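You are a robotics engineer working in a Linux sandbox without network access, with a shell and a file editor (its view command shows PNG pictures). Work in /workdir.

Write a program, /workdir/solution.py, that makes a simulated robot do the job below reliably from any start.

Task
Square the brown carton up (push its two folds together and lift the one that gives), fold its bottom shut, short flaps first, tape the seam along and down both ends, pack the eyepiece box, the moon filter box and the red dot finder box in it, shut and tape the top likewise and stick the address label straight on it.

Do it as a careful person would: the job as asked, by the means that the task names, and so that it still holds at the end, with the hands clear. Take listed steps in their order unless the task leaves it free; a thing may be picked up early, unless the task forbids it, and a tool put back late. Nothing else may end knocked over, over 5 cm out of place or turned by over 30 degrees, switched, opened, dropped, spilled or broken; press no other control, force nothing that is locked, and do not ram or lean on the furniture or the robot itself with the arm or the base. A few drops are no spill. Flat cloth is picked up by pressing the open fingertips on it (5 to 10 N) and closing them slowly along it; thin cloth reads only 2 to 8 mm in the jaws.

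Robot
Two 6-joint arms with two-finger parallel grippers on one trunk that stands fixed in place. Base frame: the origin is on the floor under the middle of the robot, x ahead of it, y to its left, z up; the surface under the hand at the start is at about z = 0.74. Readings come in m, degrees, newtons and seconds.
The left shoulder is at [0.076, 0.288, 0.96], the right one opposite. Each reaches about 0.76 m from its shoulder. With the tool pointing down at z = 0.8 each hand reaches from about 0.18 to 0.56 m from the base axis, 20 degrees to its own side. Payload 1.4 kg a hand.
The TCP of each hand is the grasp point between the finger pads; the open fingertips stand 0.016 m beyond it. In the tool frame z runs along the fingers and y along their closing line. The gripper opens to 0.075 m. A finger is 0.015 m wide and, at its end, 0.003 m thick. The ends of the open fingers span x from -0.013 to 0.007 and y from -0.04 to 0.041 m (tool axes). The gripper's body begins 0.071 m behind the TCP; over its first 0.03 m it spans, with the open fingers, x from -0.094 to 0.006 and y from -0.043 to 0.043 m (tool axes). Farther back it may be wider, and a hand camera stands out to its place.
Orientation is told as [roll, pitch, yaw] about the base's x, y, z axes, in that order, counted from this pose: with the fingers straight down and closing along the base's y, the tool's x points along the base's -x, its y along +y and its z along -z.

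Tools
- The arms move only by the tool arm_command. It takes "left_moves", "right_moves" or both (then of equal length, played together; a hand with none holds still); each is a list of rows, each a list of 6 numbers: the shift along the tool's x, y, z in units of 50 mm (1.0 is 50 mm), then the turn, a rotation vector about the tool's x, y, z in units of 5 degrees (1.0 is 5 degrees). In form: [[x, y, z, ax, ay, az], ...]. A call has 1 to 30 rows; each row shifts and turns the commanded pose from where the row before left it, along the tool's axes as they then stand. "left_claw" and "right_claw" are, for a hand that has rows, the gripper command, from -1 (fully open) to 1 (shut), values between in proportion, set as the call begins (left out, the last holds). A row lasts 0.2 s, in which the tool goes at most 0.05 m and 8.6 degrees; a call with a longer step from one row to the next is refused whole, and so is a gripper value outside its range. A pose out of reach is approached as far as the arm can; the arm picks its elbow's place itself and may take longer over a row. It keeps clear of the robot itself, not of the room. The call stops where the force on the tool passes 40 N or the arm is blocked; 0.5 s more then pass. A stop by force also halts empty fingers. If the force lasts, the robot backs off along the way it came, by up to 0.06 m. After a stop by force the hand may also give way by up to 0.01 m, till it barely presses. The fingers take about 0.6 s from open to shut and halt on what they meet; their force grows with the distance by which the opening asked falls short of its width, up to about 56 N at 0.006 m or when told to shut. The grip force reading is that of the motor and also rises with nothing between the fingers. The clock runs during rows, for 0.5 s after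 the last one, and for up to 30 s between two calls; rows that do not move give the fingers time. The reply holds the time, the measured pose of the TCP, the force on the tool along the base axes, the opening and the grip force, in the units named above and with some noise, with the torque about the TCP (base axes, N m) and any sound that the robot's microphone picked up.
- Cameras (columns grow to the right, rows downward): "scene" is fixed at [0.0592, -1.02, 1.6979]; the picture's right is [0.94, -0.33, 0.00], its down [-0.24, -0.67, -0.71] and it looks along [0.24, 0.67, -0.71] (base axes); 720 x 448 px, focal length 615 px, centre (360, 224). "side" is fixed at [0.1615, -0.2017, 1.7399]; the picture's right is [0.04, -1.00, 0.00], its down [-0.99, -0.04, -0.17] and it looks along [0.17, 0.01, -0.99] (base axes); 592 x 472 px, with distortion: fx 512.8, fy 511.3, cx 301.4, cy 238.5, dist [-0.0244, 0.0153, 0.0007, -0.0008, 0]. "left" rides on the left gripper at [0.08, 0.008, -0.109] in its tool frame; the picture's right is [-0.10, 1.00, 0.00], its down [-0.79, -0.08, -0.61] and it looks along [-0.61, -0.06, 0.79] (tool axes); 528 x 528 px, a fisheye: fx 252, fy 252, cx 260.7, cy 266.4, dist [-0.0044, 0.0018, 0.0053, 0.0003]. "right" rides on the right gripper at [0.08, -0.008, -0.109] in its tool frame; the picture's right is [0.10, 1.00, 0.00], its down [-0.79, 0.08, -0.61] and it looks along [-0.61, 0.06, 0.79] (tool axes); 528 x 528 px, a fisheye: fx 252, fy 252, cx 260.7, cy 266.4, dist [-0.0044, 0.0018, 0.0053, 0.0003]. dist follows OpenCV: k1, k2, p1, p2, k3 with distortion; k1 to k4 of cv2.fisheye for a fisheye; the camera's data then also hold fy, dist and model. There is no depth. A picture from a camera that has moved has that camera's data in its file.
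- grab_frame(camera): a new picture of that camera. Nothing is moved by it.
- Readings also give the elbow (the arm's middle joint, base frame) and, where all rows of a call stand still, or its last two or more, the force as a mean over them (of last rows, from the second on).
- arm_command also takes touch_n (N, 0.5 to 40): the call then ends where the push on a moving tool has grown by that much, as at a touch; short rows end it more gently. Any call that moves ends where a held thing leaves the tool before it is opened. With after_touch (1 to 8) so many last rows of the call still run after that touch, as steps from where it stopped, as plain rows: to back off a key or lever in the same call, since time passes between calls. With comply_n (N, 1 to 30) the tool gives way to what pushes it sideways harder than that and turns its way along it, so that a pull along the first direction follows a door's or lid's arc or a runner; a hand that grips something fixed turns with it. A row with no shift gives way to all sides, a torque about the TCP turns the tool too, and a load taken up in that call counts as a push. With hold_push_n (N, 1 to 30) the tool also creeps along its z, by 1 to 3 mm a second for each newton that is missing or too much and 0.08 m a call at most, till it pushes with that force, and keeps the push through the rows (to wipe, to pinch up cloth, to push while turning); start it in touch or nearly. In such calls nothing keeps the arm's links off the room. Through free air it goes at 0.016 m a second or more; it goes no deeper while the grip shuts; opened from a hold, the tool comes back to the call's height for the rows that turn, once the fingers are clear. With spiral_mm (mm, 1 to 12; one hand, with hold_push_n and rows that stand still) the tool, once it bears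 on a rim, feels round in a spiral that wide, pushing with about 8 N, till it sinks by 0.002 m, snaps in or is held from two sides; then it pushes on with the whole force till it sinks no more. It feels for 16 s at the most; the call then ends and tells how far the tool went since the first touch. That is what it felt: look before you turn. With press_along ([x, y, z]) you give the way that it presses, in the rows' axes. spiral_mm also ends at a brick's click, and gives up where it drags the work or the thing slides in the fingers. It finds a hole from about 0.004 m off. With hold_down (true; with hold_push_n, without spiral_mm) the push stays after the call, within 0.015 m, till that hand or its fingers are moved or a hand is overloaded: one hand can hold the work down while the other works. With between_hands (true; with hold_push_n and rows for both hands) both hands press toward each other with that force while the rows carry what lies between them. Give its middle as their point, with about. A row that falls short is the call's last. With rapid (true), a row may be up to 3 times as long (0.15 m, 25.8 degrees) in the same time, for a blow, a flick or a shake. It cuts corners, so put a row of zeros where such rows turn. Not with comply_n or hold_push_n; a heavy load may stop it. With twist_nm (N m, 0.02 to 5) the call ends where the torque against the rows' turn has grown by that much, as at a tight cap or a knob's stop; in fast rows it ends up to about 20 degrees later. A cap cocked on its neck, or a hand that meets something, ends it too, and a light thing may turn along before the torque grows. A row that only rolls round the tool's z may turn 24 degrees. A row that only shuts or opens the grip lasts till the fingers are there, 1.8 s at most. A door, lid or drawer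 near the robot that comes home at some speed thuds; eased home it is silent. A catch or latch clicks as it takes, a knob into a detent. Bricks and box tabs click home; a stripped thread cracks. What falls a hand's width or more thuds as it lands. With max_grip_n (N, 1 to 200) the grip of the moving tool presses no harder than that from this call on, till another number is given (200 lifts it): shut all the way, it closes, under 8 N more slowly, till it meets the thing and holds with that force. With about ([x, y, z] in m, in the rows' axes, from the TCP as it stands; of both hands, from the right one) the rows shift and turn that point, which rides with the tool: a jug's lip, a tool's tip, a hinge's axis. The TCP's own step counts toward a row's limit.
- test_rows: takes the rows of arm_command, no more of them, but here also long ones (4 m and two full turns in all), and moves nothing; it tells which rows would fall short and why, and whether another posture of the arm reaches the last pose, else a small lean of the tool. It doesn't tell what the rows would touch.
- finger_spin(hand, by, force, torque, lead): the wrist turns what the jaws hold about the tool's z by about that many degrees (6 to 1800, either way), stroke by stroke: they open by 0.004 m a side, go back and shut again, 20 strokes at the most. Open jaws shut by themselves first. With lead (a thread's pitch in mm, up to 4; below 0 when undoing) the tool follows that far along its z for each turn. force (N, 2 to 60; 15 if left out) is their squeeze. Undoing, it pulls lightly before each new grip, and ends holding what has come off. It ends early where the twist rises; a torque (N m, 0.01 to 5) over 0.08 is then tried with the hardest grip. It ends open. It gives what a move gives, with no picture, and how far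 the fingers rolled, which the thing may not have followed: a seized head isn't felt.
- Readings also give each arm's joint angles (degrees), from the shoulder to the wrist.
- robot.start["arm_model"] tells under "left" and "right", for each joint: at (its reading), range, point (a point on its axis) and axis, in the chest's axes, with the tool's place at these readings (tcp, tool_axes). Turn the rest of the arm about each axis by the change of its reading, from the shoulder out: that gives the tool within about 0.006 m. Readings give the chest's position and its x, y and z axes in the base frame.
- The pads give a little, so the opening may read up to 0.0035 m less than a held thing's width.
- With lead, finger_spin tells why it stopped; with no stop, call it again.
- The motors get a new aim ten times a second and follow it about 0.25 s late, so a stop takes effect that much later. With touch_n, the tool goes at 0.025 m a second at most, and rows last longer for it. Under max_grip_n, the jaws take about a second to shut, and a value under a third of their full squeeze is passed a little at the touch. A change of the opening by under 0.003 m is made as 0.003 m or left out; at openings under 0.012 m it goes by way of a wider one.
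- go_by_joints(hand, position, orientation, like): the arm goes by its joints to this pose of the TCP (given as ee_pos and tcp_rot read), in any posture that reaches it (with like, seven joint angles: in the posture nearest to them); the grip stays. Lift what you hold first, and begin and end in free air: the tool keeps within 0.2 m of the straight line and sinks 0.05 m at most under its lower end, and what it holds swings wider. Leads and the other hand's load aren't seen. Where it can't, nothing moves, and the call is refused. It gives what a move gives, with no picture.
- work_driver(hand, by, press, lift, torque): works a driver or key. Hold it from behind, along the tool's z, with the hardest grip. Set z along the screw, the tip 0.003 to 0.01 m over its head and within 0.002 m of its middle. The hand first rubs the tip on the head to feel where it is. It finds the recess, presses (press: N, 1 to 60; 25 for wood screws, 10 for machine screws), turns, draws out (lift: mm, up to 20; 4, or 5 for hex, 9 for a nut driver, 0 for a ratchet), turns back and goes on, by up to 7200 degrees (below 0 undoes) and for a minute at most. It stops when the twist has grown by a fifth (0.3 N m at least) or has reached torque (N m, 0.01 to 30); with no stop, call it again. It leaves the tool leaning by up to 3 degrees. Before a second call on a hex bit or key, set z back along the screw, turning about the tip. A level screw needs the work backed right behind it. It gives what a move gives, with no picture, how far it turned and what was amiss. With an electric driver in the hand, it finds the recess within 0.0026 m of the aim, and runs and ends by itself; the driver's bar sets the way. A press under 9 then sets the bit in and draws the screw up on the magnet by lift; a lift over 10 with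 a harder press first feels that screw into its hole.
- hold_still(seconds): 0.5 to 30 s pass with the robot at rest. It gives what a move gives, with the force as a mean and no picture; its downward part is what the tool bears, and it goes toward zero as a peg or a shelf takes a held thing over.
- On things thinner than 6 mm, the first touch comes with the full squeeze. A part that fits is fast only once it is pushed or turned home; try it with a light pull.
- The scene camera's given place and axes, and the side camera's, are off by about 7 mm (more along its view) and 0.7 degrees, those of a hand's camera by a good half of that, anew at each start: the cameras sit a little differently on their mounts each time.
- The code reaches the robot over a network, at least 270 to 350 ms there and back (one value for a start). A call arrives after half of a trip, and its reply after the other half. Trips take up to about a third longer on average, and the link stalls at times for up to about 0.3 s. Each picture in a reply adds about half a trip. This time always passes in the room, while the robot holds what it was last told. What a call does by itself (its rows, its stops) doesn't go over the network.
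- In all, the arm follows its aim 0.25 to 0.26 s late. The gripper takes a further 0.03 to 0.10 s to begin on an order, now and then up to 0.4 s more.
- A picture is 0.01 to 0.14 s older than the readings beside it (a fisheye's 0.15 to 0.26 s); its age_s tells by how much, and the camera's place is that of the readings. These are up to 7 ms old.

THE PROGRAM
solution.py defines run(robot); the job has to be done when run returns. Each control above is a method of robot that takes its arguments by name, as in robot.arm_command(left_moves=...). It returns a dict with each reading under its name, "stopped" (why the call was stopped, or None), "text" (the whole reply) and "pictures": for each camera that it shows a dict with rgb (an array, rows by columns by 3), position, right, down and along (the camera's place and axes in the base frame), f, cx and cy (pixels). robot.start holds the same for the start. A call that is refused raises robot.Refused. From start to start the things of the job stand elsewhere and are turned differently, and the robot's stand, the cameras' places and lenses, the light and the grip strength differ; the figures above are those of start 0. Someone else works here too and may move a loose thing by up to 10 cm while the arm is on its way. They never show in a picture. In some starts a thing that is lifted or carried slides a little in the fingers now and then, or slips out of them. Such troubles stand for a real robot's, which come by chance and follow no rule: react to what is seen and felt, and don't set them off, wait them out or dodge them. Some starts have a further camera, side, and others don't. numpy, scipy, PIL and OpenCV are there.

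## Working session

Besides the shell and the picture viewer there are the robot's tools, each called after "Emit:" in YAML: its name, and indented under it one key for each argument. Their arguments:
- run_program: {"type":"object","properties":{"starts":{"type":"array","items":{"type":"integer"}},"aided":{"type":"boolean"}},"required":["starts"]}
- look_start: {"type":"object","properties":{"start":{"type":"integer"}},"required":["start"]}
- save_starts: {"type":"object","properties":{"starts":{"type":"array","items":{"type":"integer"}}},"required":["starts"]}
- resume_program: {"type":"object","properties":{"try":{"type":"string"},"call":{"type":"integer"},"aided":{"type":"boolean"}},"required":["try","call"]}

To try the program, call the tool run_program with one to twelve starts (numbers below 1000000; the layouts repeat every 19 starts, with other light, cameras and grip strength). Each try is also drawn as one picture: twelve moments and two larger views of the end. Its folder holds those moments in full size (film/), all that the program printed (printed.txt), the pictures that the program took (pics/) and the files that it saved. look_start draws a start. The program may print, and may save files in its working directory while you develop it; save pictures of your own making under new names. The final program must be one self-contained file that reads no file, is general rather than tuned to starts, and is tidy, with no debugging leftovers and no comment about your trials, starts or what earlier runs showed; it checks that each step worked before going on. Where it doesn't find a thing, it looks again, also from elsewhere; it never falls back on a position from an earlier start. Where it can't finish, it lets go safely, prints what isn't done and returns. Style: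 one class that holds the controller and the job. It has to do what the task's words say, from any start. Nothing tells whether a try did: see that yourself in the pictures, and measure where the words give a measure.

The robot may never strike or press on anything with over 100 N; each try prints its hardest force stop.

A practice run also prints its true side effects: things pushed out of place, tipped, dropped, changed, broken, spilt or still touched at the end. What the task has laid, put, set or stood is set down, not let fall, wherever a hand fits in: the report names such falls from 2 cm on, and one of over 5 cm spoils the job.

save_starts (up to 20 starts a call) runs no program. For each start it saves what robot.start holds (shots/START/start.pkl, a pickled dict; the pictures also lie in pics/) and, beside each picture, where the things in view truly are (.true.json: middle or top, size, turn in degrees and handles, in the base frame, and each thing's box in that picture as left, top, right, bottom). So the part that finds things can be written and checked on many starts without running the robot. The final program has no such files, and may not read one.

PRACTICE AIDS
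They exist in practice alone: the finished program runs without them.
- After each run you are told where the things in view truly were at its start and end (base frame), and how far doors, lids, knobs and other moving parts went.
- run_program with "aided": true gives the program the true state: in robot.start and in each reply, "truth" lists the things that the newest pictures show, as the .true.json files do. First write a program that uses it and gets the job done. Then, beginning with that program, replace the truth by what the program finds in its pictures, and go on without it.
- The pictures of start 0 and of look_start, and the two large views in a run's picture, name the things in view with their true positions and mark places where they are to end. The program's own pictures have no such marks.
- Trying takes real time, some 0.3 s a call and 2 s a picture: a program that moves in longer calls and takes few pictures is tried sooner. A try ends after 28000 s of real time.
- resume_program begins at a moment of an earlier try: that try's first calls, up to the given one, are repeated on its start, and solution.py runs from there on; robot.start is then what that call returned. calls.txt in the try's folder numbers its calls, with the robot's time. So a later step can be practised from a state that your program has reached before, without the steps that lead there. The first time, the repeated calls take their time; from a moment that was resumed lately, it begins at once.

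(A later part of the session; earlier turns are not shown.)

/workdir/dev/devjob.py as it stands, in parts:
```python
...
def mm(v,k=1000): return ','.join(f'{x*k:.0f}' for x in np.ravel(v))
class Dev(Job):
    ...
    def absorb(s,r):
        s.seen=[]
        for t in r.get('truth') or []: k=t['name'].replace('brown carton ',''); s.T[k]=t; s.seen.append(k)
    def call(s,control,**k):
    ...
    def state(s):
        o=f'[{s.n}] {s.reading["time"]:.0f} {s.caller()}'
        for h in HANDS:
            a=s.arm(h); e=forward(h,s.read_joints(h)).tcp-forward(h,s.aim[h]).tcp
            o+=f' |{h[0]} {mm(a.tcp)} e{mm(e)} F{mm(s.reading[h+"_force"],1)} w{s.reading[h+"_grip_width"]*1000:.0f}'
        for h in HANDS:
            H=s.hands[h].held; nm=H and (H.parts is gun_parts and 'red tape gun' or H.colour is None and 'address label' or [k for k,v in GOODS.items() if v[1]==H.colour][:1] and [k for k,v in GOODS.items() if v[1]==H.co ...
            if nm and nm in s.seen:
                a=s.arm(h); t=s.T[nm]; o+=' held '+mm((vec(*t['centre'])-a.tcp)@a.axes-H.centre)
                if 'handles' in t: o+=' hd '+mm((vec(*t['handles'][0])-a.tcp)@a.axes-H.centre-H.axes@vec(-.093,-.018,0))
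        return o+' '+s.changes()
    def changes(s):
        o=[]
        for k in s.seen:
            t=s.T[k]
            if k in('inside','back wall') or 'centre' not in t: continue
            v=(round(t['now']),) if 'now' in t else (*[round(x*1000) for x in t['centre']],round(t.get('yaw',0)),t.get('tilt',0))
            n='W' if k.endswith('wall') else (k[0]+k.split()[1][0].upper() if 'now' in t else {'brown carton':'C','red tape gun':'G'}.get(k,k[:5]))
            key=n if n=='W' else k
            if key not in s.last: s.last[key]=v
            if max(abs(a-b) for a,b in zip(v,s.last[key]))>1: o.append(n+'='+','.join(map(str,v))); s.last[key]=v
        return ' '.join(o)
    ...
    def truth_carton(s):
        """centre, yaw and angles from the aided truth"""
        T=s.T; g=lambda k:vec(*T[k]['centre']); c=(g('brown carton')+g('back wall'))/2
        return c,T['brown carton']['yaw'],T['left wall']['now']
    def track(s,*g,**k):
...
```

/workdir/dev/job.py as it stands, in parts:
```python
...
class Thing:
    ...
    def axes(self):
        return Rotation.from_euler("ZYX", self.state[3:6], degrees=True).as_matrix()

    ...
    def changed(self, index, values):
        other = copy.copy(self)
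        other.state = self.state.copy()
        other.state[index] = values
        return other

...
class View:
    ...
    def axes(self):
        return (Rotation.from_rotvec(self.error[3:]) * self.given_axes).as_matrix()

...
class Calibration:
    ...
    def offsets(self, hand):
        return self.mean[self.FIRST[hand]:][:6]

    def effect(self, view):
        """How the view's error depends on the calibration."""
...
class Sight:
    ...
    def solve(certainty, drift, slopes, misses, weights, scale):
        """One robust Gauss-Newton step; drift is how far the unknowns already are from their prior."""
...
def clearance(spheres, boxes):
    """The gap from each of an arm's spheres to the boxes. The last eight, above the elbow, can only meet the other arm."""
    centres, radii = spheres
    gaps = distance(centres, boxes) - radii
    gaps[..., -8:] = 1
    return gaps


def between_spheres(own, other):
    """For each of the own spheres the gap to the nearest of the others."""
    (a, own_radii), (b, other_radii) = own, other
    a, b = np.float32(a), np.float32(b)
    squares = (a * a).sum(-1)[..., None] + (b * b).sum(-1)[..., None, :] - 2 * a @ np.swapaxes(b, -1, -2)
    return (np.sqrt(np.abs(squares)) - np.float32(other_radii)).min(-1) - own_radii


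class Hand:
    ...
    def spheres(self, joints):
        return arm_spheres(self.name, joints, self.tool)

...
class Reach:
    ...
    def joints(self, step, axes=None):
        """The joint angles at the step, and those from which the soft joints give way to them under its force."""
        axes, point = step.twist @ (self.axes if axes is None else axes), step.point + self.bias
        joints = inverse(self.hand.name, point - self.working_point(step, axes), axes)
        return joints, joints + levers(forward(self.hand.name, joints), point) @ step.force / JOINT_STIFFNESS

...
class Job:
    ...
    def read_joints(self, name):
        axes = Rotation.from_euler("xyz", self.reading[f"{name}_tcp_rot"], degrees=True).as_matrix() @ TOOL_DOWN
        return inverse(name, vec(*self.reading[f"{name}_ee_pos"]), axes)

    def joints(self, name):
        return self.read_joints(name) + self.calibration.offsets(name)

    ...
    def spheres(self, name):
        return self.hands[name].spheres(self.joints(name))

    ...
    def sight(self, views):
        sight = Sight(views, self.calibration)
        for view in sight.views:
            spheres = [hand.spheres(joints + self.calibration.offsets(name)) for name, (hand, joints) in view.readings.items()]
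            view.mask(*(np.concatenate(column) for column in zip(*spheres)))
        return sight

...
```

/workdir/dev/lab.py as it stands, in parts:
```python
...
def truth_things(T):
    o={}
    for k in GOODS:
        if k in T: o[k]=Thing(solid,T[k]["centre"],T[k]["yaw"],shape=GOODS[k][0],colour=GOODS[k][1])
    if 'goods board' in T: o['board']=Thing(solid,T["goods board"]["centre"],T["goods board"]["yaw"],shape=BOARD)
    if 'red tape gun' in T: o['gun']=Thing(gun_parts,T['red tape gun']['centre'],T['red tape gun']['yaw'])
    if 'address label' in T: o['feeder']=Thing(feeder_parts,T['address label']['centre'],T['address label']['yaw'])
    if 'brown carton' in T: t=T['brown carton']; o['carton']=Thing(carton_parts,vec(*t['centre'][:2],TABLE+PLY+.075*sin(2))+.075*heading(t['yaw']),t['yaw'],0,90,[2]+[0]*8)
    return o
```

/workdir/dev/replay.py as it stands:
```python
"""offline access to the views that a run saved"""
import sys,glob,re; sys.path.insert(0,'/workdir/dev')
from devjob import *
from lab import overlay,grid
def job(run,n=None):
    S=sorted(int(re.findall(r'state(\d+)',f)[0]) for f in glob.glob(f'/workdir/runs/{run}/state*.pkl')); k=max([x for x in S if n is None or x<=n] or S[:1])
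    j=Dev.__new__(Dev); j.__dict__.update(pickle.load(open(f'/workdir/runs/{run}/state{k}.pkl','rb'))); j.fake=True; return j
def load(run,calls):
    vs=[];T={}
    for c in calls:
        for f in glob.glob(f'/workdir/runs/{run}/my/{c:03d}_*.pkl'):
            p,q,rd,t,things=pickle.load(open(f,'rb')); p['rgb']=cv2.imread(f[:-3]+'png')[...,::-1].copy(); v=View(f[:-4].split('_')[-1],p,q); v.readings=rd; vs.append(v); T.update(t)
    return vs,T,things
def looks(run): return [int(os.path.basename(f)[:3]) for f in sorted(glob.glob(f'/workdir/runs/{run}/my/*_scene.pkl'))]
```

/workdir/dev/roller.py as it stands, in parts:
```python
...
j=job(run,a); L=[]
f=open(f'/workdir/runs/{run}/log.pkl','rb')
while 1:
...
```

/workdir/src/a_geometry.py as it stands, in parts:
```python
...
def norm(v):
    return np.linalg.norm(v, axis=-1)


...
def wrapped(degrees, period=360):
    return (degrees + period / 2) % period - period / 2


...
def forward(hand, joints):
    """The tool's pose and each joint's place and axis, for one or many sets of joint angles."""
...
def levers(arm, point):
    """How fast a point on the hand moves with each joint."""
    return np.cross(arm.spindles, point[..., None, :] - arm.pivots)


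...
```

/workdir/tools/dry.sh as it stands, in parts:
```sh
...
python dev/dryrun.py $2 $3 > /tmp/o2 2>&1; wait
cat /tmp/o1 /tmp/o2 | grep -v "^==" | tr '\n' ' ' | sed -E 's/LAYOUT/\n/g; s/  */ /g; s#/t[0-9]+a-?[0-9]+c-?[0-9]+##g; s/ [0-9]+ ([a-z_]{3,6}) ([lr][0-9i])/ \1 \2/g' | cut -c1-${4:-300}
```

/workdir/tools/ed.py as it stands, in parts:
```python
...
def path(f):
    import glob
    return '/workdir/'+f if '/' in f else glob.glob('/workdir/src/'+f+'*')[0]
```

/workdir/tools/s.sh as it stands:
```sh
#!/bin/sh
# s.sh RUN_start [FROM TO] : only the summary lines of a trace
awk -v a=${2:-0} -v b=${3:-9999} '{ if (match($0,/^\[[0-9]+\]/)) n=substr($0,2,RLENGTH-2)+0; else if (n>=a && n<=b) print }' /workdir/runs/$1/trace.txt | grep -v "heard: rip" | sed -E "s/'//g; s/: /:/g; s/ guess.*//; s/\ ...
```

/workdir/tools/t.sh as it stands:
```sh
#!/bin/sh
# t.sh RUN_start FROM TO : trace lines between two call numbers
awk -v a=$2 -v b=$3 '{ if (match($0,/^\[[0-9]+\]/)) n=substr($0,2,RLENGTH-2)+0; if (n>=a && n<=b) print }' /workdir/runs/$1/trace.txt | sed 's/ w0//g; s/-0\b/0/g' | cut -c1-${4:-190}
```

```bash
cd /workdir && grep -nE "G=|find|stayed" runs/071_start8/trace.txt | awk -F: '{print $2}' | sed -E 's/\|l [^|]*//; s/ e[-0-9,]+ F[-0-9,]+//; s/ C=[-0-9,]+//' | awk '{n=$1; gsub(/[\[\]]/,"",n); if (n+0<217 || (n+0>236 && n+0<273)) print}' | grep -vE "roll|round_|lay_ta|\[(3|4)|find (3|4)|True (3|4)" | cut -c1-120 | head -50
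```

```text
  find 183 gun sc61 at 465,-487,769 y1 err 5,2,0 y1.1
  stayed True 187 gun sc45 at 465,-487,769 y1 err 5,2,0 y1.1
[190] 387 grip |r 380,-509,764 w22 held 4,-7,0 hd 6,-5,0 G=460,-494,769,1,0
[191] 390 take |r 377,-505,822 w22 held 6,-9,2 hd 7,-7,-0 G=455,-492,824,0,2
[192] 392 travel |r 428,-552,826 w22 held 4,7,2 hd 5,9,-1 G=424,-467,829,73,2
[194] 394 settle |r 429,-553,825 w22 held 4,7,3 hd 4,10,-1 G=425,-468,827,74,2
[195] 396 put |r 431,-554,777 w22 held 3,8,2 hd 4,10,-1 G=426,-468,778,74,2
[196] 397 set_do |r 431,-553,768 w22 held 2,7,2 hd 4,9,0 G=427,-467,770,74,2
[197] 399 grip |r 432,-554,766 w56 G=427,-468,769,74,0
  find 201 gun sc59 at 433,-466,769 y75 err 6,2,0 y1.5
  stayed True 206 gun sc33 at 433,-466,769 y75 err 6,2,0 y1.5
[211] 420 grip |r 440,-520,767 w22 held -4,-7,-1 hd -4,-10,-1 G=425,-467,769,74,0
[212] 422 take |r 433,-516,812 w22 held -4,-6,1 hd -5,-9,-1 G=419,-464,812,74,1
[213] 427 travel |r 553,-230,1046 w22 held 10,2,-15 hd 10,1,-17 G=546,-249,985,123,92
[239] 490 travel |r 439,-522,829 w22 held -4,-7,0 hd -5,-9,-2 G=424,-469,828,74,3
[241] 493 put |r 441,-521,779 w22 held -5,-8,0 hd -6,-10,-2 G=425,-469,778,74,3
[242] 494 set_do |r 441,-519,771 w22 held -4,-9,-0 hd -5,-11,-3 G=424,-466,771,74,2
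[243] 496 grip |r 443,-519,767 w56 G=425,-466,769,74,0
  find 256 gun sc60 at 431,-464,769 y76 err 6,2,0 y2.0
  stayed True 261 gun sc37 at 431,-464,769 y76 err 6,2,0 y2.0
[264] 529 grip |r 433,-516,766 w22 held -4,-9,-0 hd -4,-13,-1 G=417,-464,769,74,0
[265] 531 take |r 436,-520,818 w22 held -5,-9,1 hd -5,-13,-1 G=420,-469,819,75,1
[266] 536 travel |r 558,-231,1044 w22 held 9,-1,-15 hd 9,-2,-17 G=551,-251,985,123,92
[268] 538 settle |r 556,-233,1043 w22 held 10,1,-14 hd 10,1,-16 G=549,-250,984,124,92
[269] 540 settle |r 556,-235,1042 w22 held 9,1,-14 hd 9,0,-16 G=548,-253,983,125,92
  find 294 gun sc60 at 423,-464,769 y76 err 4,2,0 y1.9
  stayed True 299 gun sc34 at 423,-464,769 y76 err 4,2,0 y1.9
```

```bash
cd /workdir && tools/t.sh 071_start8 53 64 150; tools/s.sh 071_start1 108 160; tools/t.sh 071_start1 119 132 190
```

```text
[53] 158 settle |l 216,-132,914 e4,-6,9 F-1,0,3 w45 |r 329,-397,1028 e-2,5,2 F0,-1,0 
[54] 159 settle |l 214,-132,914 e4,-8,13 F0,-1,3 w45 |r 329,-397,1028 e-2,5,2 F0,0,1 
[55] 160 settle |l 211,-131,911 e2,-9,13 F0,-1,2 w45 |r 328,-397,1028 e-2,5,2 F1,0,1 C=369,-146,744,-86,2 fB=2
[56] 162 settle |l 255,-125,908 e-4,-7,19 F-2,0,3 w45 |r 328,-397,1028 e-2,5,2 F0,1,1 C=400,-158,743,-101,1 W=78
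[57] 163 settle |l 259,-127,907 e-4,-5,19 F-1,0,3 w45 |r 328,-397,1028 e-2,5,2 F0,0,0 C=404,-160,743,-103,1 W=76
[58] 164 settle |l 259,-126,904 e-5,-6,21 F-2,0,4 w44 |r 328,-397,1028 e-2,5,2 F0,1,0 bB=10
[59] 166 grip |l 261,-124,894 e-3,-4,10 F-1,-1,1 |r 328,-397,1028 e-2,5,2 F0,0,0 bB=2
[60] 171 stand_ |l 434,-15,964 e0,-2,9 F-2,2,0 |r 328,-397,1028 e-2,5,2 F1,0,1 C=406,-159,742,-104,0
[61] 172 settle |l 433,-14,957 e0,-2,9 F0,1,1 |r 328,-397,1027 e-2,5,2 F1,0,0 
[62] 173 settle |l 432,-18,968 e1,1,3 F-1,2,-1 |r 328,-397,1027 e-2,5,2 F1,0,0 
[63] 174 settle |l 430,-20,972 e0,0,3 F-1,2,0 |r 328,-397,1027 e-2,5,2 F0,0,0 
[64] 177 grip |l 431,-21,973 e1,0,3 F0,-1,-1 w45 |r 328,-397,1027 e-2,5,2 F0,0,0 
 track 118 sc58 at 483,-192,866 y125 err -2,0,0 y1.0 W88/87 fl 1,90,-1,89 {lB:91, rB:92}
== 118 3 t=227 
 118 bend l0.9/t72a109c179 r0.4/t36a-137c-70
 > stopped in row 2 (left hand):the arm was blocked; the commanded pose is now the measured one
 track 137 sc63 at 473,-197,866 y125 err -2,-1,0 y0.4 W88/88 fl 8,85,-0,86 {lB:86, bB:7, rB:87}
 let go at 137
 track 142 sc59 at 472,-197,866 y125 err -2,-1,0 y0.3 W88/88 fl 8,85,-0,86 {lB:86, bB:7, rB:87}
 142 bend l0.8/t72a109c179 r0.4/t36a-137c-70
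 > stopped in row 2 (left hand):the arm was blocked; the commanded pose is now the measured one
 > stopped in row 1 (left hand):the held thing left the tool; the commanded pose is now the measured one
 track 159 sc57 at 461,-206,866 y125 err -2,-1,0 y0.1 W88/88 fl 6,84,1,86 {lB:86, bB:7, rB:87}
 let go at 159
[119] 232 travel |l 549,-134,1027 e-2,-1,11 F-3,2,0 w30 |r 395,-260,973 e-3,2,7 F1,0,1 
[120] 234 settle |l 548,-135,993 e1,1,0 F3,-2,1 w30 |r 401,-260,943 e0,0,5 F0,0,1 
[121] 235 settle |l 548,-135,996 e-1,1,-1 F-2,1,-1 w30 |r 401,-261,942 e-4,0,-1 F-1,0,0 
[122] 236 settle |l 549,-135,996 e-2,1,0 F-1,1,0 w30 |r 402,-260,944 e-3,0,-1 F-1,0,-1 
[123] 238 bend |l 526,-147,982 e29,14,2 F5,1,3 w30 |r 419,-249,952 e-18,-9,-10 F-4,-3,-1 C=417,-235,866,-55,90 fB=4 bB=6 lB=88 rB=88
[123]   est 21 eff 0.0 bias -1,-1,3
[124] 239 bend |l 522,-154,980 e44,21,16 F5,3,3 w30 |r 417,-250,952 e-16,-9,-10 F-2,-3,2 bB=10
[124]   est 26 eff -1.0 bias -4,3,6
[125] 240 bend |l 518,-161,980 e49,21,25 F8,3,4 w30 |r 412,-253,951 e-12,-5,-4 F-2,-2,2 C=412,-239,866,-57,90 fT=4
[125]   est 27 eff -1.0 bias -5,7,8
[126] 242 bend |l 515,-162,979 e62,19,36 F8,2,5 w30 |r 413,-253,949 e-18,-12,-7 F-4,-4,0 fB=6 bB=13 W=88
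[126]   est 29 eff 0.4 bias -3,8,10
[127] 243 bend |l 512,-164,978 e70,18,44 F9,3,4 w30 |r 413,-253,947 e-23,-16,-9 F-7,-4,4 bB=16 lB=86
[127]   est 32 eff 1.8 bias -2,9,12
[128] 244 bend |l 509,-163,977 e76,19,52 F9,4,5 w31 |r 413,-253,944 e-27,-18,-14 F-6,-4,2 bB=19
[128]   est 34 eff 3.1 bias -1,10,14
[129] 246 bend |l 520,-162,985 e95,20,78 F1,0,1 w30 |r 406,-256,939 e-39,-24,-25 F-1,-1,0 C=408,-241,866,-57,90 fB=1 bB=7 fT=1
     > stopped in row 2 (left hand): the arm was blocked; the commanded pose is now the measured one
[131] 250 bend |l 529,-146,1011 e-11,-5,-4 F-4,3,-1 w30 |r 404,-262,967 e8,2,-3 F0,0,-1 C=410,-238,866,-55,90
[132] 253 travel |l 483,-33,1030 e-3,-5,-13 F1,0,0 w30 |r 383,-203,1086 e2,2,3 F-1,-2,-1 
  track 137 sc63 at 473,-197,866 y125 err -2,-1,0 y0.4 W88/88 fl 8,85,0,86 {'lB': 86, 'bB': 7, 'rB': 87} guess -10,-5,0 y0
  let go at 137
```

```bash
cd /workdir && cat > dev/poses.py <<'EOF'
"""true camera poses of all hand views of runs, from the true things -> /tmp/poses_RUN.pkl"""
import sys; sys.path.insert(0,'/workdir/dev')
from replay import *
NAMES={'gun':'red tape gun','feeder':'address label','board':'goods board'}
def true_things(j,T,things):
    out={}
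    for k,t in things.items():
        n=NAMES.get(k,k)
        if k=='carton':
            try:
                g=lambda k:vec(*T[k]['centre']); c=(g('brown carton')+g('back wall'))/2
                out[k]=t.changed([0,1,2,3,CORNER],[*c,t.yaw+wrapped(T['brown carton']['yaw']-t.yaw,180),T['left wall']['now']])
            except KeyError: pass
        elif n in T and T[n].get('tilt',0)<3 and norm(vec(*T[n]['centre'])-t.centre)<.03: out[k]=t.changed([0,1,3],[*T[n]['centre'][:2],t.yaw+wrapped(T[n]['yaw']-t.yaw,180)])
    return out
for run in sys.argv[1:]:
    j=job(run,17); vs,T,_=load(run,range(1,17)); tt=true_things(j,T,j.things); s=j.sight(vs); s.tie()
    tight=vec(.0005,.0005,0,.4)
    th,sc=s.fit([*tt.values(),j.things['sign']],[tight]*len(tt)+[ON_TABLE*2],reaches=(10,8,6,4,3,2,2),keep=True); sign=th[-1]; TT=dict(T); res=[]
    log={}; f=open(f'/workdir/runs/{run}/log.pkl','rb')
    while 1:
        try: n,c,aim,r=pickle.load(f); log[n]=r
        except EOFError: break
    S=sorted(int(re.findall(r'state(\d+)',f)[0]) for f in glob.glob(f'/workdir/runs/{run}/state*.pkl'))
    for n in sorted(log):
        for t in log[n].get('truth') or []: TT[t['name'].replace('brown carton ','')]=t
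        vs,_,things=load(run,[n])
        if not vs or vs[0].name=='scene' or n>S[-1]: continue
        k=min(x for x in S if x>=n)
        if k-n<=2 or n<17: things=job(run,k).things
        tt=true_things(j,TT,things); s=j.sight(vs); v=s.views[0]; e0=s.errors.copy()
        s.certainty=np.diag(np.r_[[.012]*3,[.035]*3]**-2.); prior=s.certainty
        sp=[np.r_[tight,0,0,1,[0 if t.state[5]>0 else 3]*8] if k=='carton' else tight for k,t in tt.items()]
        th,sc=s.fit([*tt.values(),sign],sp+[tight],reaches=(14,10,8,6,4,3,2,2),keep=True)
        res.append(dict(n=n,hand=v.name,q=v.joints,eye=v.given_eye,e=s.errors,e0=e0,H=s.certainty,sc=max(sc),held=v.readings[v.name][0].weight,eff=j.calibration.effect(v)))
    pickle.dump((res,j.calibration),open(f'/tmp/poses_{run}.pkl','wb'))
    for h in HANDS:
        R=[r for r in res if r['hand']==h and r['sc']>.5]; d=[]
        for r in R:
            e=r['e']-r['e0']; d.append(e[:3]+np.cross(e[3:],forward(h,r['q']).tcp-r['eye']))
        d=np.array(d); print(run,h,len(R),'mean',mm(d.mean(0)),'sd',mm(d.std(0)),'max',mm(np.abs(d).max(0)),'survey',mm(d[:5].mean(0)),'sd',mm(d[:5].std(0)))
EOF
(python dev/poses.py 071_start8 071_start1 071_start17 > /tmp/o1 2>&1 & python dev/poses.py 071_start5 071_start7 068_start12 071_start2 > /tmp/o2 2>&1; wait); cat /tmp/o1 /tmp/o2
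```

```text
Traceback (most recent call last):
  File "/workdir/dev/poses.py", line 27, in <module>
    vs,_,things=load(run,[n])
                ~~~~^^^^^^^^^
  File "/workdir/dev/replay.py", line 13, in load
    return vs,T,things
                ^^^^^^
UnboundLocalError: cannot access local variable 'things' where it is not associated with a value
Traceback (most recent call last):
  File "/workdir/dev/poses.py", line 27, in <module>
    vs,_,things=load(run,[n])
                ~~~~^^^^^^^^^
  File "/workdir/dev/replay.py", line 13, in load
    return vs,T,things
                ^^^^^^
UnboundLocalError: cannot access local variable 'things' where it is not associated with a value
```

```bash
cd /workdir && sed -i 's/    vs=\[\];T={}$/    vs=[];T={};things=None/' dev/replay.py; (python dev/poses.py 071_start8 071_start1 071_start17 > /tmp/o1 2>&1 & python dev/poses.py 071_start5 071_start7 068_start12 071_start2 > /tmp/o2 2>&1; wait); cat /tmp/o1 /tmp/o2
```

```text
071_start8 left 24 mean 4,3,-2 sd 2,3,3 max 9,8,11 survey 6,1,1 sd 1,2,2
071_start8 right 31 mean -4,2,3 sd 4,4,5 max 9,8,12 survey -0,0,1 sd 2,3,2
071_start1 left 21 mean 4,1,-1 sd 1,2,2 max 7,5,9 survey 5,-0,1 sd 1,2,2
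071_start1 right 21 mean -2,0,1 sd 3,2,2 max 5,4,5 survey 2,-1,2 sd 2,1,2
071_start17 left 23 mean 4,2,-1 sd 2,2,3 max 9,6,11 survey 3,2,1 sd 1,1,1
071_start17 right 32 mean 4,-0,-1 sd 3,3,2 max 10,4,7 survey 6,-1,0 sd 2,2,1
071_start5 left 56 mean 4,2,-2 sd 2,3,3 max 8,7,10 survey 5,1,-0 sd 1,2,1
071_start5 right 51 mean -2,0,0 sd 3,2,4 max 11,5,10 survey 0,0,1 sd 1,2,2
071_start7 left 23 mean 3,2,-1 sd 2,2,2 max 7,6,3 survey 4,-0,1 sd 2,1,2
071_start7 right 31 mean 2,-1,1 sd 2,2,3 max 7,6,7 survey 3,-1,2 sd 0,2,2
068_start12 left 41 mean 3,1,-1 sd 2,2,4 max 8,5,13 survey 4,0,1 sd 1,1,3
068_start12 right 39 mean 3,-2,2 sd 2,1,2 max 6,3,7 survey 4,-3,1 sd 1,0,2
071_start2 left 17 mean 9,2,0 sd 1,3,2 max 12,8,5 survey 9,1,1 sd 2,2,3
071_start2 right 17 mean -2,-0,4 sd 3,2,3 max 6,4,10 survey 1,-3,2 sd 2,2,2
```

```bash
cd /workdir && cat > dev/flex.py <<'EOF'
import sys; sys.path.insert(0,'/workdir/dev')
from replay import *
def torque(h,q,load=0):
    a=forward(h,q); P=[(a.pivots[2],10,2),(a.pivots[3],8,3),(a.pivots[4],5,4),(a.tcp+a.axes@vec(-.035,0,-.1),8,6),(a.tcp,load,6)]
    return -sum(levers(a,p)[:,2]*w*(np.arange(6)<k) for p,w,k in P)
D=[]
for f in sorted(glob.glob('/tmp/poses_*.pkl')):
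    res,cal=pickle.load(open(f,'rb'))
    for h in HANDS:
        R=[r for r in res if r['hand']==h and r['sc']>.5]
        for r in R:
            r['J']=r['eff'][:,cal.FIRST[h]:][:,:12]; r['tau']=torque(h,r['q'],r['held']); d=forward(h,r['q']).tcp-r['eye']
            r['M']=np.hstack([np.eye(3),np.cross(np.eye(3),d).T]); r['W']=np.linalg.inv(np.linalg.inv(r['H'])+np.diag(np.r_[[.001]*3,[.003]*3]**2))
        D.append((f[11:-4]+h[0],R))
base=np.r_[np.radians([1.5,3,3,3.5,2,3]),[.003,.003,.004],np.radians([.35]*3)]
def fit(feat,sd,show=False):
    chi=[];E=[];C=[]
    for name,R in D:
        A=[np.hstack([r['J'],r['J'][:,:6]@feat(r)]) for r in R]; P=np.diag(np.r_[base,sd]**-2.); w=np.ones(len(R))
        for _ in range(4):
            x=np.linalg.solve(P+sum(k*a.T@r['W']@a for a,r,k in zip(A,R,w)),sum(k*a.T@r['W']@r['e'] for a,r,k in zip(A,R,w)))
            c=np.array([(r['e']-a@x)@r['W']@(r['e']-a@x) for a,r in zip(A,R)]); w=1/(1+c/20)
        chi+=list(c); E+=[r['M']@(r['e']-a@x) for a,r in zip(A,R)]; C.append(x)
        if show: print(' ',name,mm(np.degrees(x[:6]),10),'|',mm(np.degrees(x[12:]),100))
    return f'chi med {np.median(chi):.1f} tcp sd {mm(np.std(E,0),10000)} coef mean {mm(np.degrees(np.mean(C,0)[12:]),100)} sd {mm(np.degrees(np.std(C,0)[12:]),100)}'
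if __name__=='__main__':
    print('tau sd',np.std([r['tau'] for _,R in D for r in R],0),np.mean([r['tau'] for _,R in D for r in R],0))
    print('A',fit(lambda r:np.zeros((6,0)),[]))
    print('B flex',fit(lambda r:np.diag(r['tau'])[:,1:],np.radians([.5,.5,3,3,3])))
    print('C sign',fit(lambda r:np.diag(np.tanh(r['tau']/.05))[:,3:],np.radians([1,1,1])))
    print('D scale',fit(lambda r:np.diag(r['q']-np.radians([30,30,90,40,90,0])),np.radians([2]*6)))
    print('E sin2',fit(lambda r:np.hstack([np.diag(np.sin(r['q'])),np.diag(np.cos(r['q']))]),np.radians([1]*12)))
EOF
python dev/flex.py
```

```text
tau sd [0.    2.771 0.585 0.409 0.164 0.03 ] [ 0.     7.269  5.497  0.428  0.145 -0.002]
A chi med 10.3 tcp sd 26,25,29 coef mean  sd 
B flex chi med 7.6 tcp sd 23,25,24 coef mean 4,8,44,19,109 sd 7,27,37,69,177
C sign chi med 9.5 tcp sd 24,25,30 coef mean 15,10,10 sd 20,11,20
D scale chi med 7.2 tcp sd 22,22,24 coef mean -45,-0,-20,-73,-22,-2 sd 51,60,31,48,27,11
E sin2 chi med 6.7 tcp sd 21,21,24 coef mean -47,14,-13,-9,21,-8,-17,26,5,76,28,-1 sd 60,52,73,34,41,49,32,45,32,52,25,39
```

```bash
cd /workdir && cat > /tmp/cmp.py <<'EOF'
import sys; sys.path.insert(0,'/workdir/dev')
from flex import *
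def logof(run):
    log={}; f=open(f'/workdir/runs/{run}/log.pkl','rb')
    while 1:
        try: n,c,aim,r=pickle.load(f); log[n]=r
        except EOFError: return log
def allfit(name):
    R=dict(D)[name]; P=np.diag(base**-2.); w=np.ones(len(R))
    for _ in range(4):
        x=np.linalg.solve(P+sum(k*r['J'].T@r['W']@r['J'] for r,k in zip(R,w)),sum(k*r['J'].T@r['W']@r['e'] for r,k in zip(R,w)))
        c=np.array([(r['e']-r['J']@x)@r['W']@(r['e']-r['J']@x) for r in R]); w=1/(1+c/20)
    return x
for run,h,ns in (('071_start8',RIGHT,(211,216,231)),('071_start8',LEFT,(55,)),('071_start1',LEFT,(122,)),('071_start1',RIGHT,(122,)),('071_start17',RIGHT,(170,176,191)),('071_start7',RIGHT,(183,189,204))):
    j=job(run); L=logof(run); x=allfit(run+h[0]); print(run,h,'survey',mm(np.degrees(j.calibration.offsets(h)),10),'all',mm(np.degrees(x[:6]),10),'mount',mm(j.calibration.mean[j.calibration.FIRST[h]+6:][:3]),mm(x[6:9]))
    for n in ns:
        j.reading=L[n]; q=j.read_joints(h); a=j.arm(h); b=forward(h,q+x[:6])
        print('   ',n,mm(np.degrees(q),1),'base',mm(b.tcp-a.tcp),'tool',mm((b.tcp-a.tcp)@a.axes),re.findall(r'held \S+',''.join(l for l in open(f'/workdir/runs/{run}/trace.txt') if l.startswith(f'[{n}]'))))
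EOF
python /tmp/cmp.py
```

```text
071_start8 right survey 8,-29,27,-37,-2,-53 all 0,-26,7,-21,-4,-50 mount -3,6,-1 -6,11,4
    211 -40,58,72,57,80,71 base 1,-7,6 tool -6,3,-7 ['held -4,-7,-1']
    216 -8,17,106,-13,37,3 base 4,-7,7 tool -8,-6,-3 ['held 9,2,-15']
    231 73,-9,126,-14,126,-31 base 5,0,7 tool -4,-7,3 ['held -4,13,-8']
071_start8 left survey -4,27,-31,44,4,23 all -9,30,-33,47,4,11 mount -2,-2,2 -3,-2,3
    55 92,35,129,-66,149,-75 base 4,1,-1 tool 3,-1,3 []
071_start1 left survey 3,19,-25,37,18,7 all -0,27,-33,40,16,-0 mount -0,1,-5 -1,-1,-6
    122 31,50,57,3,51,26 base 3,2,-5 tool 1,6,1 []
071_start1 right survey -5,-13,13,-17,-15,6 all -7,-19,33,-32,-19,8 mount -4,3,3 -8,3,-4
    122 3,-8,126,34,69,-97 base -4,-1,-6 tool 1,6,3 []
071_start17 right survey -6,8,-3,15,-8,12 all -2,12,-4,8,-6,11 mount -0,-2,-1 0,-1,-3
    170 -45,42,97,42,82,69 base 3,0,-3 tool 1,2,3 []
    176 -14,14,107,-15,34,-6 base 2,3,-1 tool 0,0,4 ['held -6,0,4']
    191 70,-20,135,-19,125,-38 base -1,3,1 tool -3,2,0 ['held -1,-0,2']
071_start7 right survey -7,0,2,-1,-23,-18 all -4,7,-6,1,-21,-15 mount -2,-1,1 -1,-2,-2
    183 -34,62,50,70,83,82 base 2,1,-2 tool 1,2,3 ['held -0,5,-2']
    189 -7,40,68,-3,38,-2 base 2,2,-2 tool 1,-0,4 ['held 2,3,-6']
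    204 54,-6,125,-22,106,-39 base 1,4,1 tool -2,1,3 ['held 1,1,-8']
```

```bash
cd /workdir && cat > /tmp/cmp2.py <<'EOF'
import sys; sys.path.insert(0,'/workdir/dev')
from flex import *
exec(open('/tmp/cmp.py').read().split('for run,h,ns')[0].split('from flex import *')[1])
def held_data(run):
    L=logof(run); j=job(run); out=[]; grp=-1; was=False
    for n in sorted(L):
        r=L[n]
        if 'right_grip_width' not in r: continue
        T={t['name']:t for t in r.get('truth') or []}; hold=.018<r['right_grip_width']<.0245
        if hold and not was: grp+=1
        was=hold
        if hold and 'red tape gun' in T and T['red tape gun']['centre'][2]>.8:
            j.reading=r; out.append((n,grp,j.read_joints(RIGHT),vec(*T['red tape gun']['centre'])))
    return out
for run in ('071_start8','071_start7','071_start5','071_start17','068_start12'):
  HD=held_data(run); G=max(g for _,g,_,_ in HD)+1; R=dict(D)[run+'r']
  for label,feat,sd in (('A',lambda q,ld:np.zeros((6,0)),[]),('flex',lambda q,ld:np.diag(torque(RIGHT,q,ld))[:,1:],np.radians([.3,.3,1,1,1])),('scale',lambda q,ld:np.diag(q-np.radians([30,30,90,40,90,0])),np.radians([1]*6))):
    k=len(sd); P=np.diag(np.r_[base,sd,[.2]*3*G]**-2.); A=[];b=[];W=[]
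    for r in R: A.append(np.hstack([r['J'],r['J'][:,:6]@feat(r['q'],0),np.zeros((6,3*G))])); b.append(r['e']); W.append(r['W'])
    x=np.zeros(len(P))
    for it in range(3):
        A2=[];b2=[]
        for n,g,q,c in HD:
            F=feat(q,4.5); dq=x[:6]+F@x[12:12+k]; a=forward(RIGHT,q+dq); J=levers(a,c).T; M=np.zeros((3,3*G)); M[:,3*g:3*g+3]=a.axes
            A2.append(np.hstack([J,np.zeros((3,6)),J@F,M])); b2.append(c-a.tcp+J@dq)
        AA=A+A2; bb=b+b2; WW=W+[np.eye(3)/.004**2]*len(A2)
        x=np.linalg.solve(P+sum(a.T@w@a for a,w in zip(AA,WW)),sum(a.T@w@y for a,w,y in zip(AA,WW,bb)))
    chi=[(y-a@x)@w@(y-a@x) for a,w,y in zip(A,W,b)]; res=np.array([y-a@x for a,y in zip(A2,b2)])
    print(run,label,'off',mm(np.degrees(x[:6]),10),'mount',mm(x[6:9]),mm(np.degrees(x[9:12]),10),'|',mm(np.degrees(x[12:12+k]),100),f'chi {np.median(chi):.0f} held sd',mm(res.std(0)),'max',mm(np.abs(res).max(0)))
EOF
python /tmp/cmp2.py
```

```text
071_start8 A off 3,-26,42,-55,-6,-48 mount -8,9,-11 5,2,-3 |  chi 31 held sd 3,4,3 max 12,11,8
071_start8 flex off 3,-44,11,-36,-4,-48 mount -6,8,-1 2,0,-3 | 23,28,-18,88,67 chi 19 held sd 3,4,2 max 10,11,5
071_start8 scale off 8,-25,29,-30,-3,-47 mount -7,8,-2 2,-0,-3 | 101,104,-113,-163,-54,1 chi 20 held sd 2,3,2 max 6,8,4
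071_start7 A off -5,7,-4,-0,-21,-15 mount -1,-2,-2 -5,1,0 |  chi 6 held sd 1,2,2 max 4,7,5
071_start7 flex off -4,6,-1,-1,-20,-15 mount -1,-2,-2 -5,1,0 | 2,-7,31,-65,62 chi 6 held sd 1,2,2 max 4,7,5
071_start7 scale off -8,9,-6,3,-21,-15 mount -1,-2,-2 -6,1,0 | -42,32,30,-48,20,4 chi 6 held sd 2,2,1 max 4,7,4
071_start5 A off 9,-5,8,-14,17,-34 mount -5,1,-3 4,-4,-1 |  chi 17 held sd 2,4,2 max 6,8,5
071_start5 flex off 9,-19,5,-11,17,-33 mount -5,0,-1 2,-3,-1 | 16,6,-19,33,155 chi 11 held sd 1,3,1 max 4,7,4
071_start5 scale off 10,-5,7,-9,16,-33 mount -5,0,-1 3,-3,-1 | 17,96,-23,-36,-29,-19 chi 12 held sd 2,3,1 max 4,8,5
071_start17 A off -4,11,-11,15,-7,9 mount -0,-1,1 -7,9,1 |  chi 16 held sd 2,2,3 max 5,5,6
071_start17 flex off -4,15,5,9,-7,8 mount -1,-1,-2 -6,9,0 | -5,-23,43,-6,139 chi 15 held sd 2,2,2 max 4,5,6
071_start17 scale off -9,15,-11,9,-9,9 mount -0,-1,-1 -4,7,1 | -81,10,120,101,-56,19 chi 12 held sd 1,2,1 max 4,4,4
068_start12 A off -4,6,-7,7,-9,13 mount -1,-0,-1 -3,-6,0 |  chi 6 held sd 1,2,2 max 3,4,3
068_start12 flex off -4,6,-11,8,-10,13 mount -1,-0,-1 -2,-5,0 | -1,6,17,35,80 chi 6 held sd 1,2,2 max 3,4,3
068_start12 scale off -8,7,-8,8,-11,12 mount -1,0,-2 -3,-6,0 | -43,-17,-4,-26,-8,3 chi 6 held sd 1,2,1 max 4,4,3
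```

```bash
cd /workdir && ls runs/071_start1/film/ | tr '\n' ' '; grep -E "^ *(12[5-9]|14[89]|15[01]|17[0-3]) " runs/071_start1/calls.txt | cut -c1-60 | tr '\n' ';'; for s in 2 5 8 17 1 7; do echo; echo -n "$s: "; grep -E "^  [0-9]+ bend" runs/071_start$s/trace.txt | sed -E 's/ bend//; s/c-?[0-9]+//g; s/  +/ /g' | tr '\n' ';' | cut -c1-420; done
```

```text
00_0s.png 01_35s.png 02_65s.png 03_90s.png 04_118s.png 05_150s.png 06_191s.png 07_228s.png 08_262s.png 09_308s.png 10_352s.png 11_386s.png 125 240.5 s arm_command;126 241.7 s arm_command;127 242.9 s arm_command;128 244.1 s arm_command;129 245.8 s arm_command;148 272.9 s arm_command;149 274.1 s arm_command;150 275.3 s arm_command;151 277.0 s arm_command;170 302.9 s arm_command;171 304.1 s arm_command;172 305.4 s arm_command;173 306.6 s arm_command;
2:  58 l1.2/t36a160 r0.9/t54a-101;

5:  60 l1.3/t27a170 r0.8/t63a-100; 77 r3.8/t54a-124 l0.1/t9a150; 94 l0.0/t27a110 r6.1/t45a-90; 112 l0.5/t54a101 r0.1/t36a-121; 129 r1.1/t27a-170 l0.1/t45a116; 491 l1.3/t36a67 r0.3/t45a-103; 507 r0.7/t27a-110 l0.0/t18a60; 522 l0.1/t36a98 r1.3/t36a-90; 541 l0.6/t54a101 r1.1/t36a-106; 562 r0.9/t27a-130 l0.1/t45a116;

8:  91 l1.1/t27a170 r0.8/t63a-100; 107 r8.2/t54a-135 l0.3/t36a82; 128 l0.8/t36a145 r8.1/t45a-90; 147 l0.3/t54a112 r0.2/t45a-103; 164 r0.6/t27a-110 l0.1/t45a103;

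17:  57 l1.2/t27a170 r0.7/t54a-101; 73 r4.4/t54a-124 l0.3/t18a150; 90 l2.1/t45a154 r0.4/t36a-90; 109 l0.4/t45a103 r0.2/t36a-121; 128 r1.5/t27a-150 l0.1/t36a113;

1:  63 l1.8/t36a160 r0.9/t54a-124; 81 r4.5/t54a-124 l0.1/t36a82; 99 l2.3/t45a141 r4.1/t36a-106; 118 l0.9/t72a109 r0.4/t36a-137; 142 l0.8/t72a109 r0.4/t36a-137; 164 l0.6/t72a99 r0.3/t36a-137; 187 l0.3/t72a99 r0.3/t36a-137; 211 l0.5/t72a99 r0.4/t45a-129;

7:  59 l1.3/t36a176 r0.8/t72a-109; 76 r5.8/t54a-124 l0.1/t45a77; 94 l8.5/t45a141 r4.5/t27a-110; 114 l0.4/t63a116 r0.2/t36a-121; 133 r2.8/t45a167 l0.1/t54a112;
```

```bash
cd /workdir && tools/t.sh 071_start2 36 42 170; tools/t.sh 071_start2 59 70 180 | grep -v "  est"
```

```text
[36] 88 travel |l 341,-10,774 e3,-2,3 F-1,1,2 |r 282,-391,865 e1,1,4 F0,0,1 
[37] 90 overbe |l 338,-28,743 e-1,2,2 F-1,0,2 |r 283,-365,852 e-1,-3,0 F0,0,-1 
[38] 94 overbe |l 339,-9,757 e0,-1,-7 F0,0,0 |r 306,-229,899 e-2,-5,12 F-1,0,7 C=326,-141,742,-98,0 W=104
[39] 97 overbe |l 358,118,876 e-3,-1,-10 F1,0,0 |r 314,-176,863 e-3,-18,23 F1,0,2 C=322,-153,742,-99,0 W=134
     > stopped in row 11 (right hand): the force on the tool passed its limit at 40 N (the readings are from after the stop); the commanded pose is now the measured one
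[40] 100 overbe |l 359,119,880 e-2,0,-6 F0,0,-1 |r 290,-323,925 e1,5,-6 F2,1,0 W=77
[41] 103 travel |l 359,-2,995 e1,2,-8 F1,0,0 |r 228,-197,1035 e2,0,0 F1,0,0 
  track 46 sc48 at 312,-177,817 y-98 err -7,-6,0 y1.5 W77/77 fl 0,0,0,0 {} guess -6,-25,-2 y0
== 46 1 t=105 cpu=37 wall=155
  46 stand_ l3.4/t49a-0c0 r0.6/t27a130c-93
[59] 146 travel |l 336,-32,1021 e1,0,-4 F0,0,1 w30 |r 310,-175,1086 e2,-1,-4 F0,0,-1 
[60] 149 travel |l 335,-33,1022 e1,-1,-4 F1,-1,0 w30 |r 487,-239,963 e0,-1,5 F-2,1,0 
[61] 151 settle |l 335,-32,995 e0,0,-2 F1,-2,2 w30 |r 485,-235,934 e1,-4,5 F-1,0,1 
[62] 153 bend |l 346,-68,997 e-3,10,-5 F-1,0,1 w30 |r 473,-210,935 e7,-10,-7 F0,-1,0 C=371,-142,867,-35,90 lB=6 rB=2 W=59
[63] 154 bend |l 350,-79,986 e-6,10,0 F-2,2,1 w30 |r 478,-214,938 e5,-6,0 F0,0,-1 C=372,-155,866,-30,90 fB=-2 W=57
[64] 156 bend |l 358,-86,967 e-6,6,0 F-3,3,-1 w30 |r 480,-219,937 e3,-2,2 F-2,0,-1 C=371,-166,866,-25,90 lB=4 W=53
[65] 157 bend |l 361,-92,954 e-5,6,3 F-3,4,2 w30 |r 483,-224,936 e-2,1,3 F-1,-1,-2 C=372,-174,866,-22,90 lB=2
[66] 158 bend |l 365,-100,941 e-6,5,5 F-3,5,2 w30 |r 486,-227,933 e3,2,1 F3,0,1 C=374,-181,866,-20,90 lB=0 W=50
[67] 160 bend |l 368,-104,931 e-2,0,18 F-1,2,6 w30 |r 484,-229,931 e3,0,-3 F3,-1,0 C=373,-183,866,-20,90 lB=-2 W=48
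[69] 162 bend |l 362,-95,942 e7,-15,-65 F0,0,-2 w30 |r 484,-227,932 e-6,15,-22 F2,0,1 C=370,-183,867,-22,90 W=53
     > stopped in row 4 (left hand): the held thing left the tool; the commanded pose is now the measured one
  track 69 sc at 410,-119,866 y128 err -24,23,-1 y-29.7 W75/53 fl 1,52,2,1 {} guess 0,0,0 y0
  let go at 69
[70] 165 let_go |l 350,-93,990 e1,0,-11 F-1,2,-1 w30 |r 481,-243,973 e0,1,-8 F2,-1,0 C=367,-186,866,-24,90 W=57
```

```bash
cd /workdir && for s in 5 17 7; do tools/s.sh 071_start$s 16 58 | grep track | sed -E 's/.*(W[0-9/]+).*/\1/' | tr '\n' ' '; echo; done; tools/s.sh 071_start5 289 326 100; tools/t.sh 071_start5 290 301 140;  tools/s.sh 071_start5 400 455 100
```

```text
W2/2 W58/59 W84/85 W85/84 
W2/2 W56/59 W83/84 W83/82 
W2/2 W60/59 W84/84 W82/80 
 track 309 sc29,19,25,49 at 347,-159,866 y97 err -1,-4,0 y0.0 W92/92 fl 89,90,89,90 {lB:91, fB:90, b
 let go at 309
 track 314 sc55 at 346,-158,866 y97 err -2,-2,0 y0.4 W92/92 fl 89,90,88,90 {lB:91, fB:90, bB:90, rB:
 swing to 490,-160,818 y-80
 314 swing l0.7/t54a79c30 r0.6/t45a-116c173
[290] 612 travel |l 324,-40,885 e4,2,5 F1,-1,0 |r 503,-281,887 e-5,-3,1 F0,-1,0 
[291] 613 settle |l 324,-40,884 e4,2,5 F0,0,1 |r 504,-281,886 e-4,-3,0 F-1,0,0 
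[292] 614 settle |l 322,-41,882 e-1,4,-1 F-1,2,2 |r 504,-279,887 e-5,-3,-3 F-1,0,0 
[293] 615 settle |l 325,-44,886 e0,3,-1 F-1,1,0 |r 505,-278,887 e-5,-2,-4 F-2,1,0 
[294] 618 swing |l 348,-61,892 e-24,21,-43 F-4,4,0 |r 486,-256,886 e10,-16,-7 F4,-5,-1 C=383,-187,867,-49,90
[295] 619 feel |l 347,-61,892 e-25,20,-43 F-4,4,0 |r 486,-257,886 e10,-16,-6 F4,-6,-1 
[296] 620 swing |l 348,-47,904 e-23,20,-44 F-4,6,-1 |r 474,-250,903 e11,-18,-9 F6,-7,0 C=375,-176,888,-52,97
[297] 622 swing |l 326,-41,914 e-8,21,-33 F0,6,0 |r 403,-268,912 e9,-13,-6 F3,-7,0 C=323,-171,903,-67,104
[298] 625 swing |l 300,-52,918 e-1,20,-29 F-2,6,0 |r 322,-288,923 e10,-9,-1 F1,-6,-1 C=252,-176,866,-84,90 fT=2
[299] 626 swing |l 332,-64,943 e-6,4,-6 F-2,1,-1 |r 349,-276,927 e-2,-1,-1 F-1,2,0 C=272,-167,866,-83,90
[300] 628 swing |l 334,-52,934 e6,-13,21 F-1,0,3 |r 357,-287,924 e-2,2,1 F-1,1,1 
[301] 630 swing |l 331,-24,933 e2,-2,-3 F-1,-1,0 |r 362,-316,925 e0,2,3 F-2,2,1 bT=2
 track 406 sc58 at 399,-87,793 y145 err -4,-1,1 y0.8 W91/92 fl -2,1,3,-2 {lB:90, fB:90, bB:90, rB:90
== 406 9 t=842 
 406 park r0.0/t18a180c61
 > the left forearm leant on something, up to 25 N
 find 410 moon sc64 at 410,188,762 y-64 err -6,8,0 y-6.3
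 410 take l0.5/t0a-180c90
 > the left forearm leant on something, up to 24 N
 stayed False 414 moon sc36 at 410,188,762 y-64 err -6,8,0 y-6.3
 let go at 414
 track 419 sc62 at 400,-85,793 y144 err -3,1,1 y0.2 W91/92 fl -2,2,3,-1 {lB:90, fB:90, bB:90, rB:90}
 419 park r0.4/t27a-170c77
 find 427 moon sc66 at 416,181,761 y-59 err -0,1,0 y-0.6
 427 take l0.3/t0a-180c90
 stayed True 433 moon sc34 at 416,181,761 y-59 err -0,1,0 y-0.6
 let go at 439
 440 put linf/t1a12c-90
 track 450 sc63 at 401,-90,793 y144 err -2,-4,1 y0.3 W89/92 fl -2,1,3,0 {lB:90, fB:90, bB:90, rB:90}
 450 park r0.3/t18a150c-149
 find 454 moon sc70 at 409,183,761 y-62 err -4,1,0 y-3.5
 454 take l0.6/t0a-180c90
```

```bash
cd /workdir && tools/t.sh 071_start5 402 414 150 | grep -v track; grep -c "leant" runs/0[67]*/trace.txt | grep -v ":0"; python - <<'EOF'
import sys; sys.path.insert(0,'/workdir/dev')
from replay import *
j=job('071_start5',410); f=open('/workdir/runs/071_start5/log.pkl','rb')
while 1:
    n,c,aim,r=pickle.load(f)
    if n>414: break
    if n>=402 and c=='arm_command':
        j.reading=r; sp=j.spheres(LEFT); o={k:clearance(sp,t.boxes) for k,t in j.things.items()}; o['trunk']=clearance(sp,TRUNK); o['other']=between_spheres(sp,j.spheres(RIGHT))
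        print(n,mm(np.degrees(j.joints(LEFT)),1),{k[:5]:(round(float(g.min())*1000),int(g.argmin()-len(g))) for k,g in o.items() if g.min()<.04})
EOF
```

```text
[402] 837 grip |l 357,-104,808 e0,0,3 F0,0,0 w50 |r 329,-402,1029 e-1,-2,0 F0,0,0 eyepi=372,-90,768,142,7 red d=420,-106,767,142,7
[403] 840 set_do |l 361,-89,1003 e-3,-2,-10 F-2,1,-2 w50 |r 330,-402,1029 e-1,-2,0 F0,1,0 
[404] 842 travel |l 417,54,979 e1,-1,-6 F2,-1,-1 w50 |r 330,-402,1029 e-1,-2,0 F0,1,0 
== 406 9 t=842 cpu=187 wall=900
  406 park r0.0/t18a180c61
[407] 844 travel |l 416,54,979 e0,-1,-6 F3,0,0 w50 |r 330,-402,1029 e0,-2,-2 F0,-1,1 
[408] 847 travel |l 424,285,878 e21,-36,20 F2,-6,2 w50 |r 330,-402,1029 e0,-2,-2 F0,0,1 
     > the left forearm leant on something, up to 25 N
  find 410 moon sc64 at 410,188,762 y-64 err -6,8,0 y-6.3
  410 take l0.5/t0a-180c90
[411] 850 travel |l 411,187,837 e-4,1,-6 F-1,0,-1 w57 |r 330,-402,1029 e0,-2,-2 F1,0,1 
     > the left forearm leant on something, up to 24 N
[412] 852 settle |l 411,186,837 e-5,1,-6 F-1,1,0 w57 |r 330,-402,1029 e0,-2,-2 F0,0,1 
  stayed False 414 moon sc36 at 410,188,762 y-64 err -6,8,0 y-6.3
  let go at 414
runs/060_start4/trace.txt:4
runs/071_start5/trace.txt:2
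402 47,54,68,55,83,102 {'carto': (-3, -24)}
403 46,31,64,67,86,100 {}
404 19,24,85,52,59,55 {}
407 19,24,85,52,59,55 {}
408 -18,37,95,55,47,29 {}
411 14,35,92,53,90,39 {}
412 14,35,92,53,90,39 {}
```

```bash
cd /workdir && python - <<'EOF'
import cv2,numpy as np
a=cv2.imread('runs/071_start5/my/410_scene.png'); b=cv2.imread('runs/071_start5/my/409_left.png')
cv2.imwrite('v/m.png',np.hstack([a,cv2.resize(b,(448,448))]))
EOF
grep -B1 leant runs/060_start4/trace.txt | cut -c1-120
```

```text
[220] 424 lay_ta |l 450,-65,925 e14,-13,82 F0,2,13 w0 |r 287,48,1094 e6,-15,-21 F-0,-4,-5 w22 held 1,-3,2 hd 1,-0,3 G=31
     > the left forearm leant on something, up to 5 N
--
[221] 426 lay_ta |l 450,-65,925 e14,-13,82 F-1,0,13 w0 |r 282,51,1093 e6,-18,-22 F-0,-8,-7 w22 held 2,-3,1 hd 1,-1,3 G=3
     > the left forearm leant on something, up to 6 N
--
[222] 428 lay_ta |l 450,-65,925 e14,-13,82 F-0,1,13 w0 |r 276,59,1083 e4,-15,-31 F-1,-7,-8 w22 held 2,-2,1 hd 1,-1,2 G=3
     > the left forearm leant on something, up to 6 N
[223] 432 lay_ta |l 450,-65,925 e14,-14,82 F-0,1,13 w0 |r 276,59,1015 e-14,21,-1 F-3,4,-3 w22 held -1,-1,2 hd -1,0,2 G=3
     > the left forearm leant on something, up to 5 N
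```

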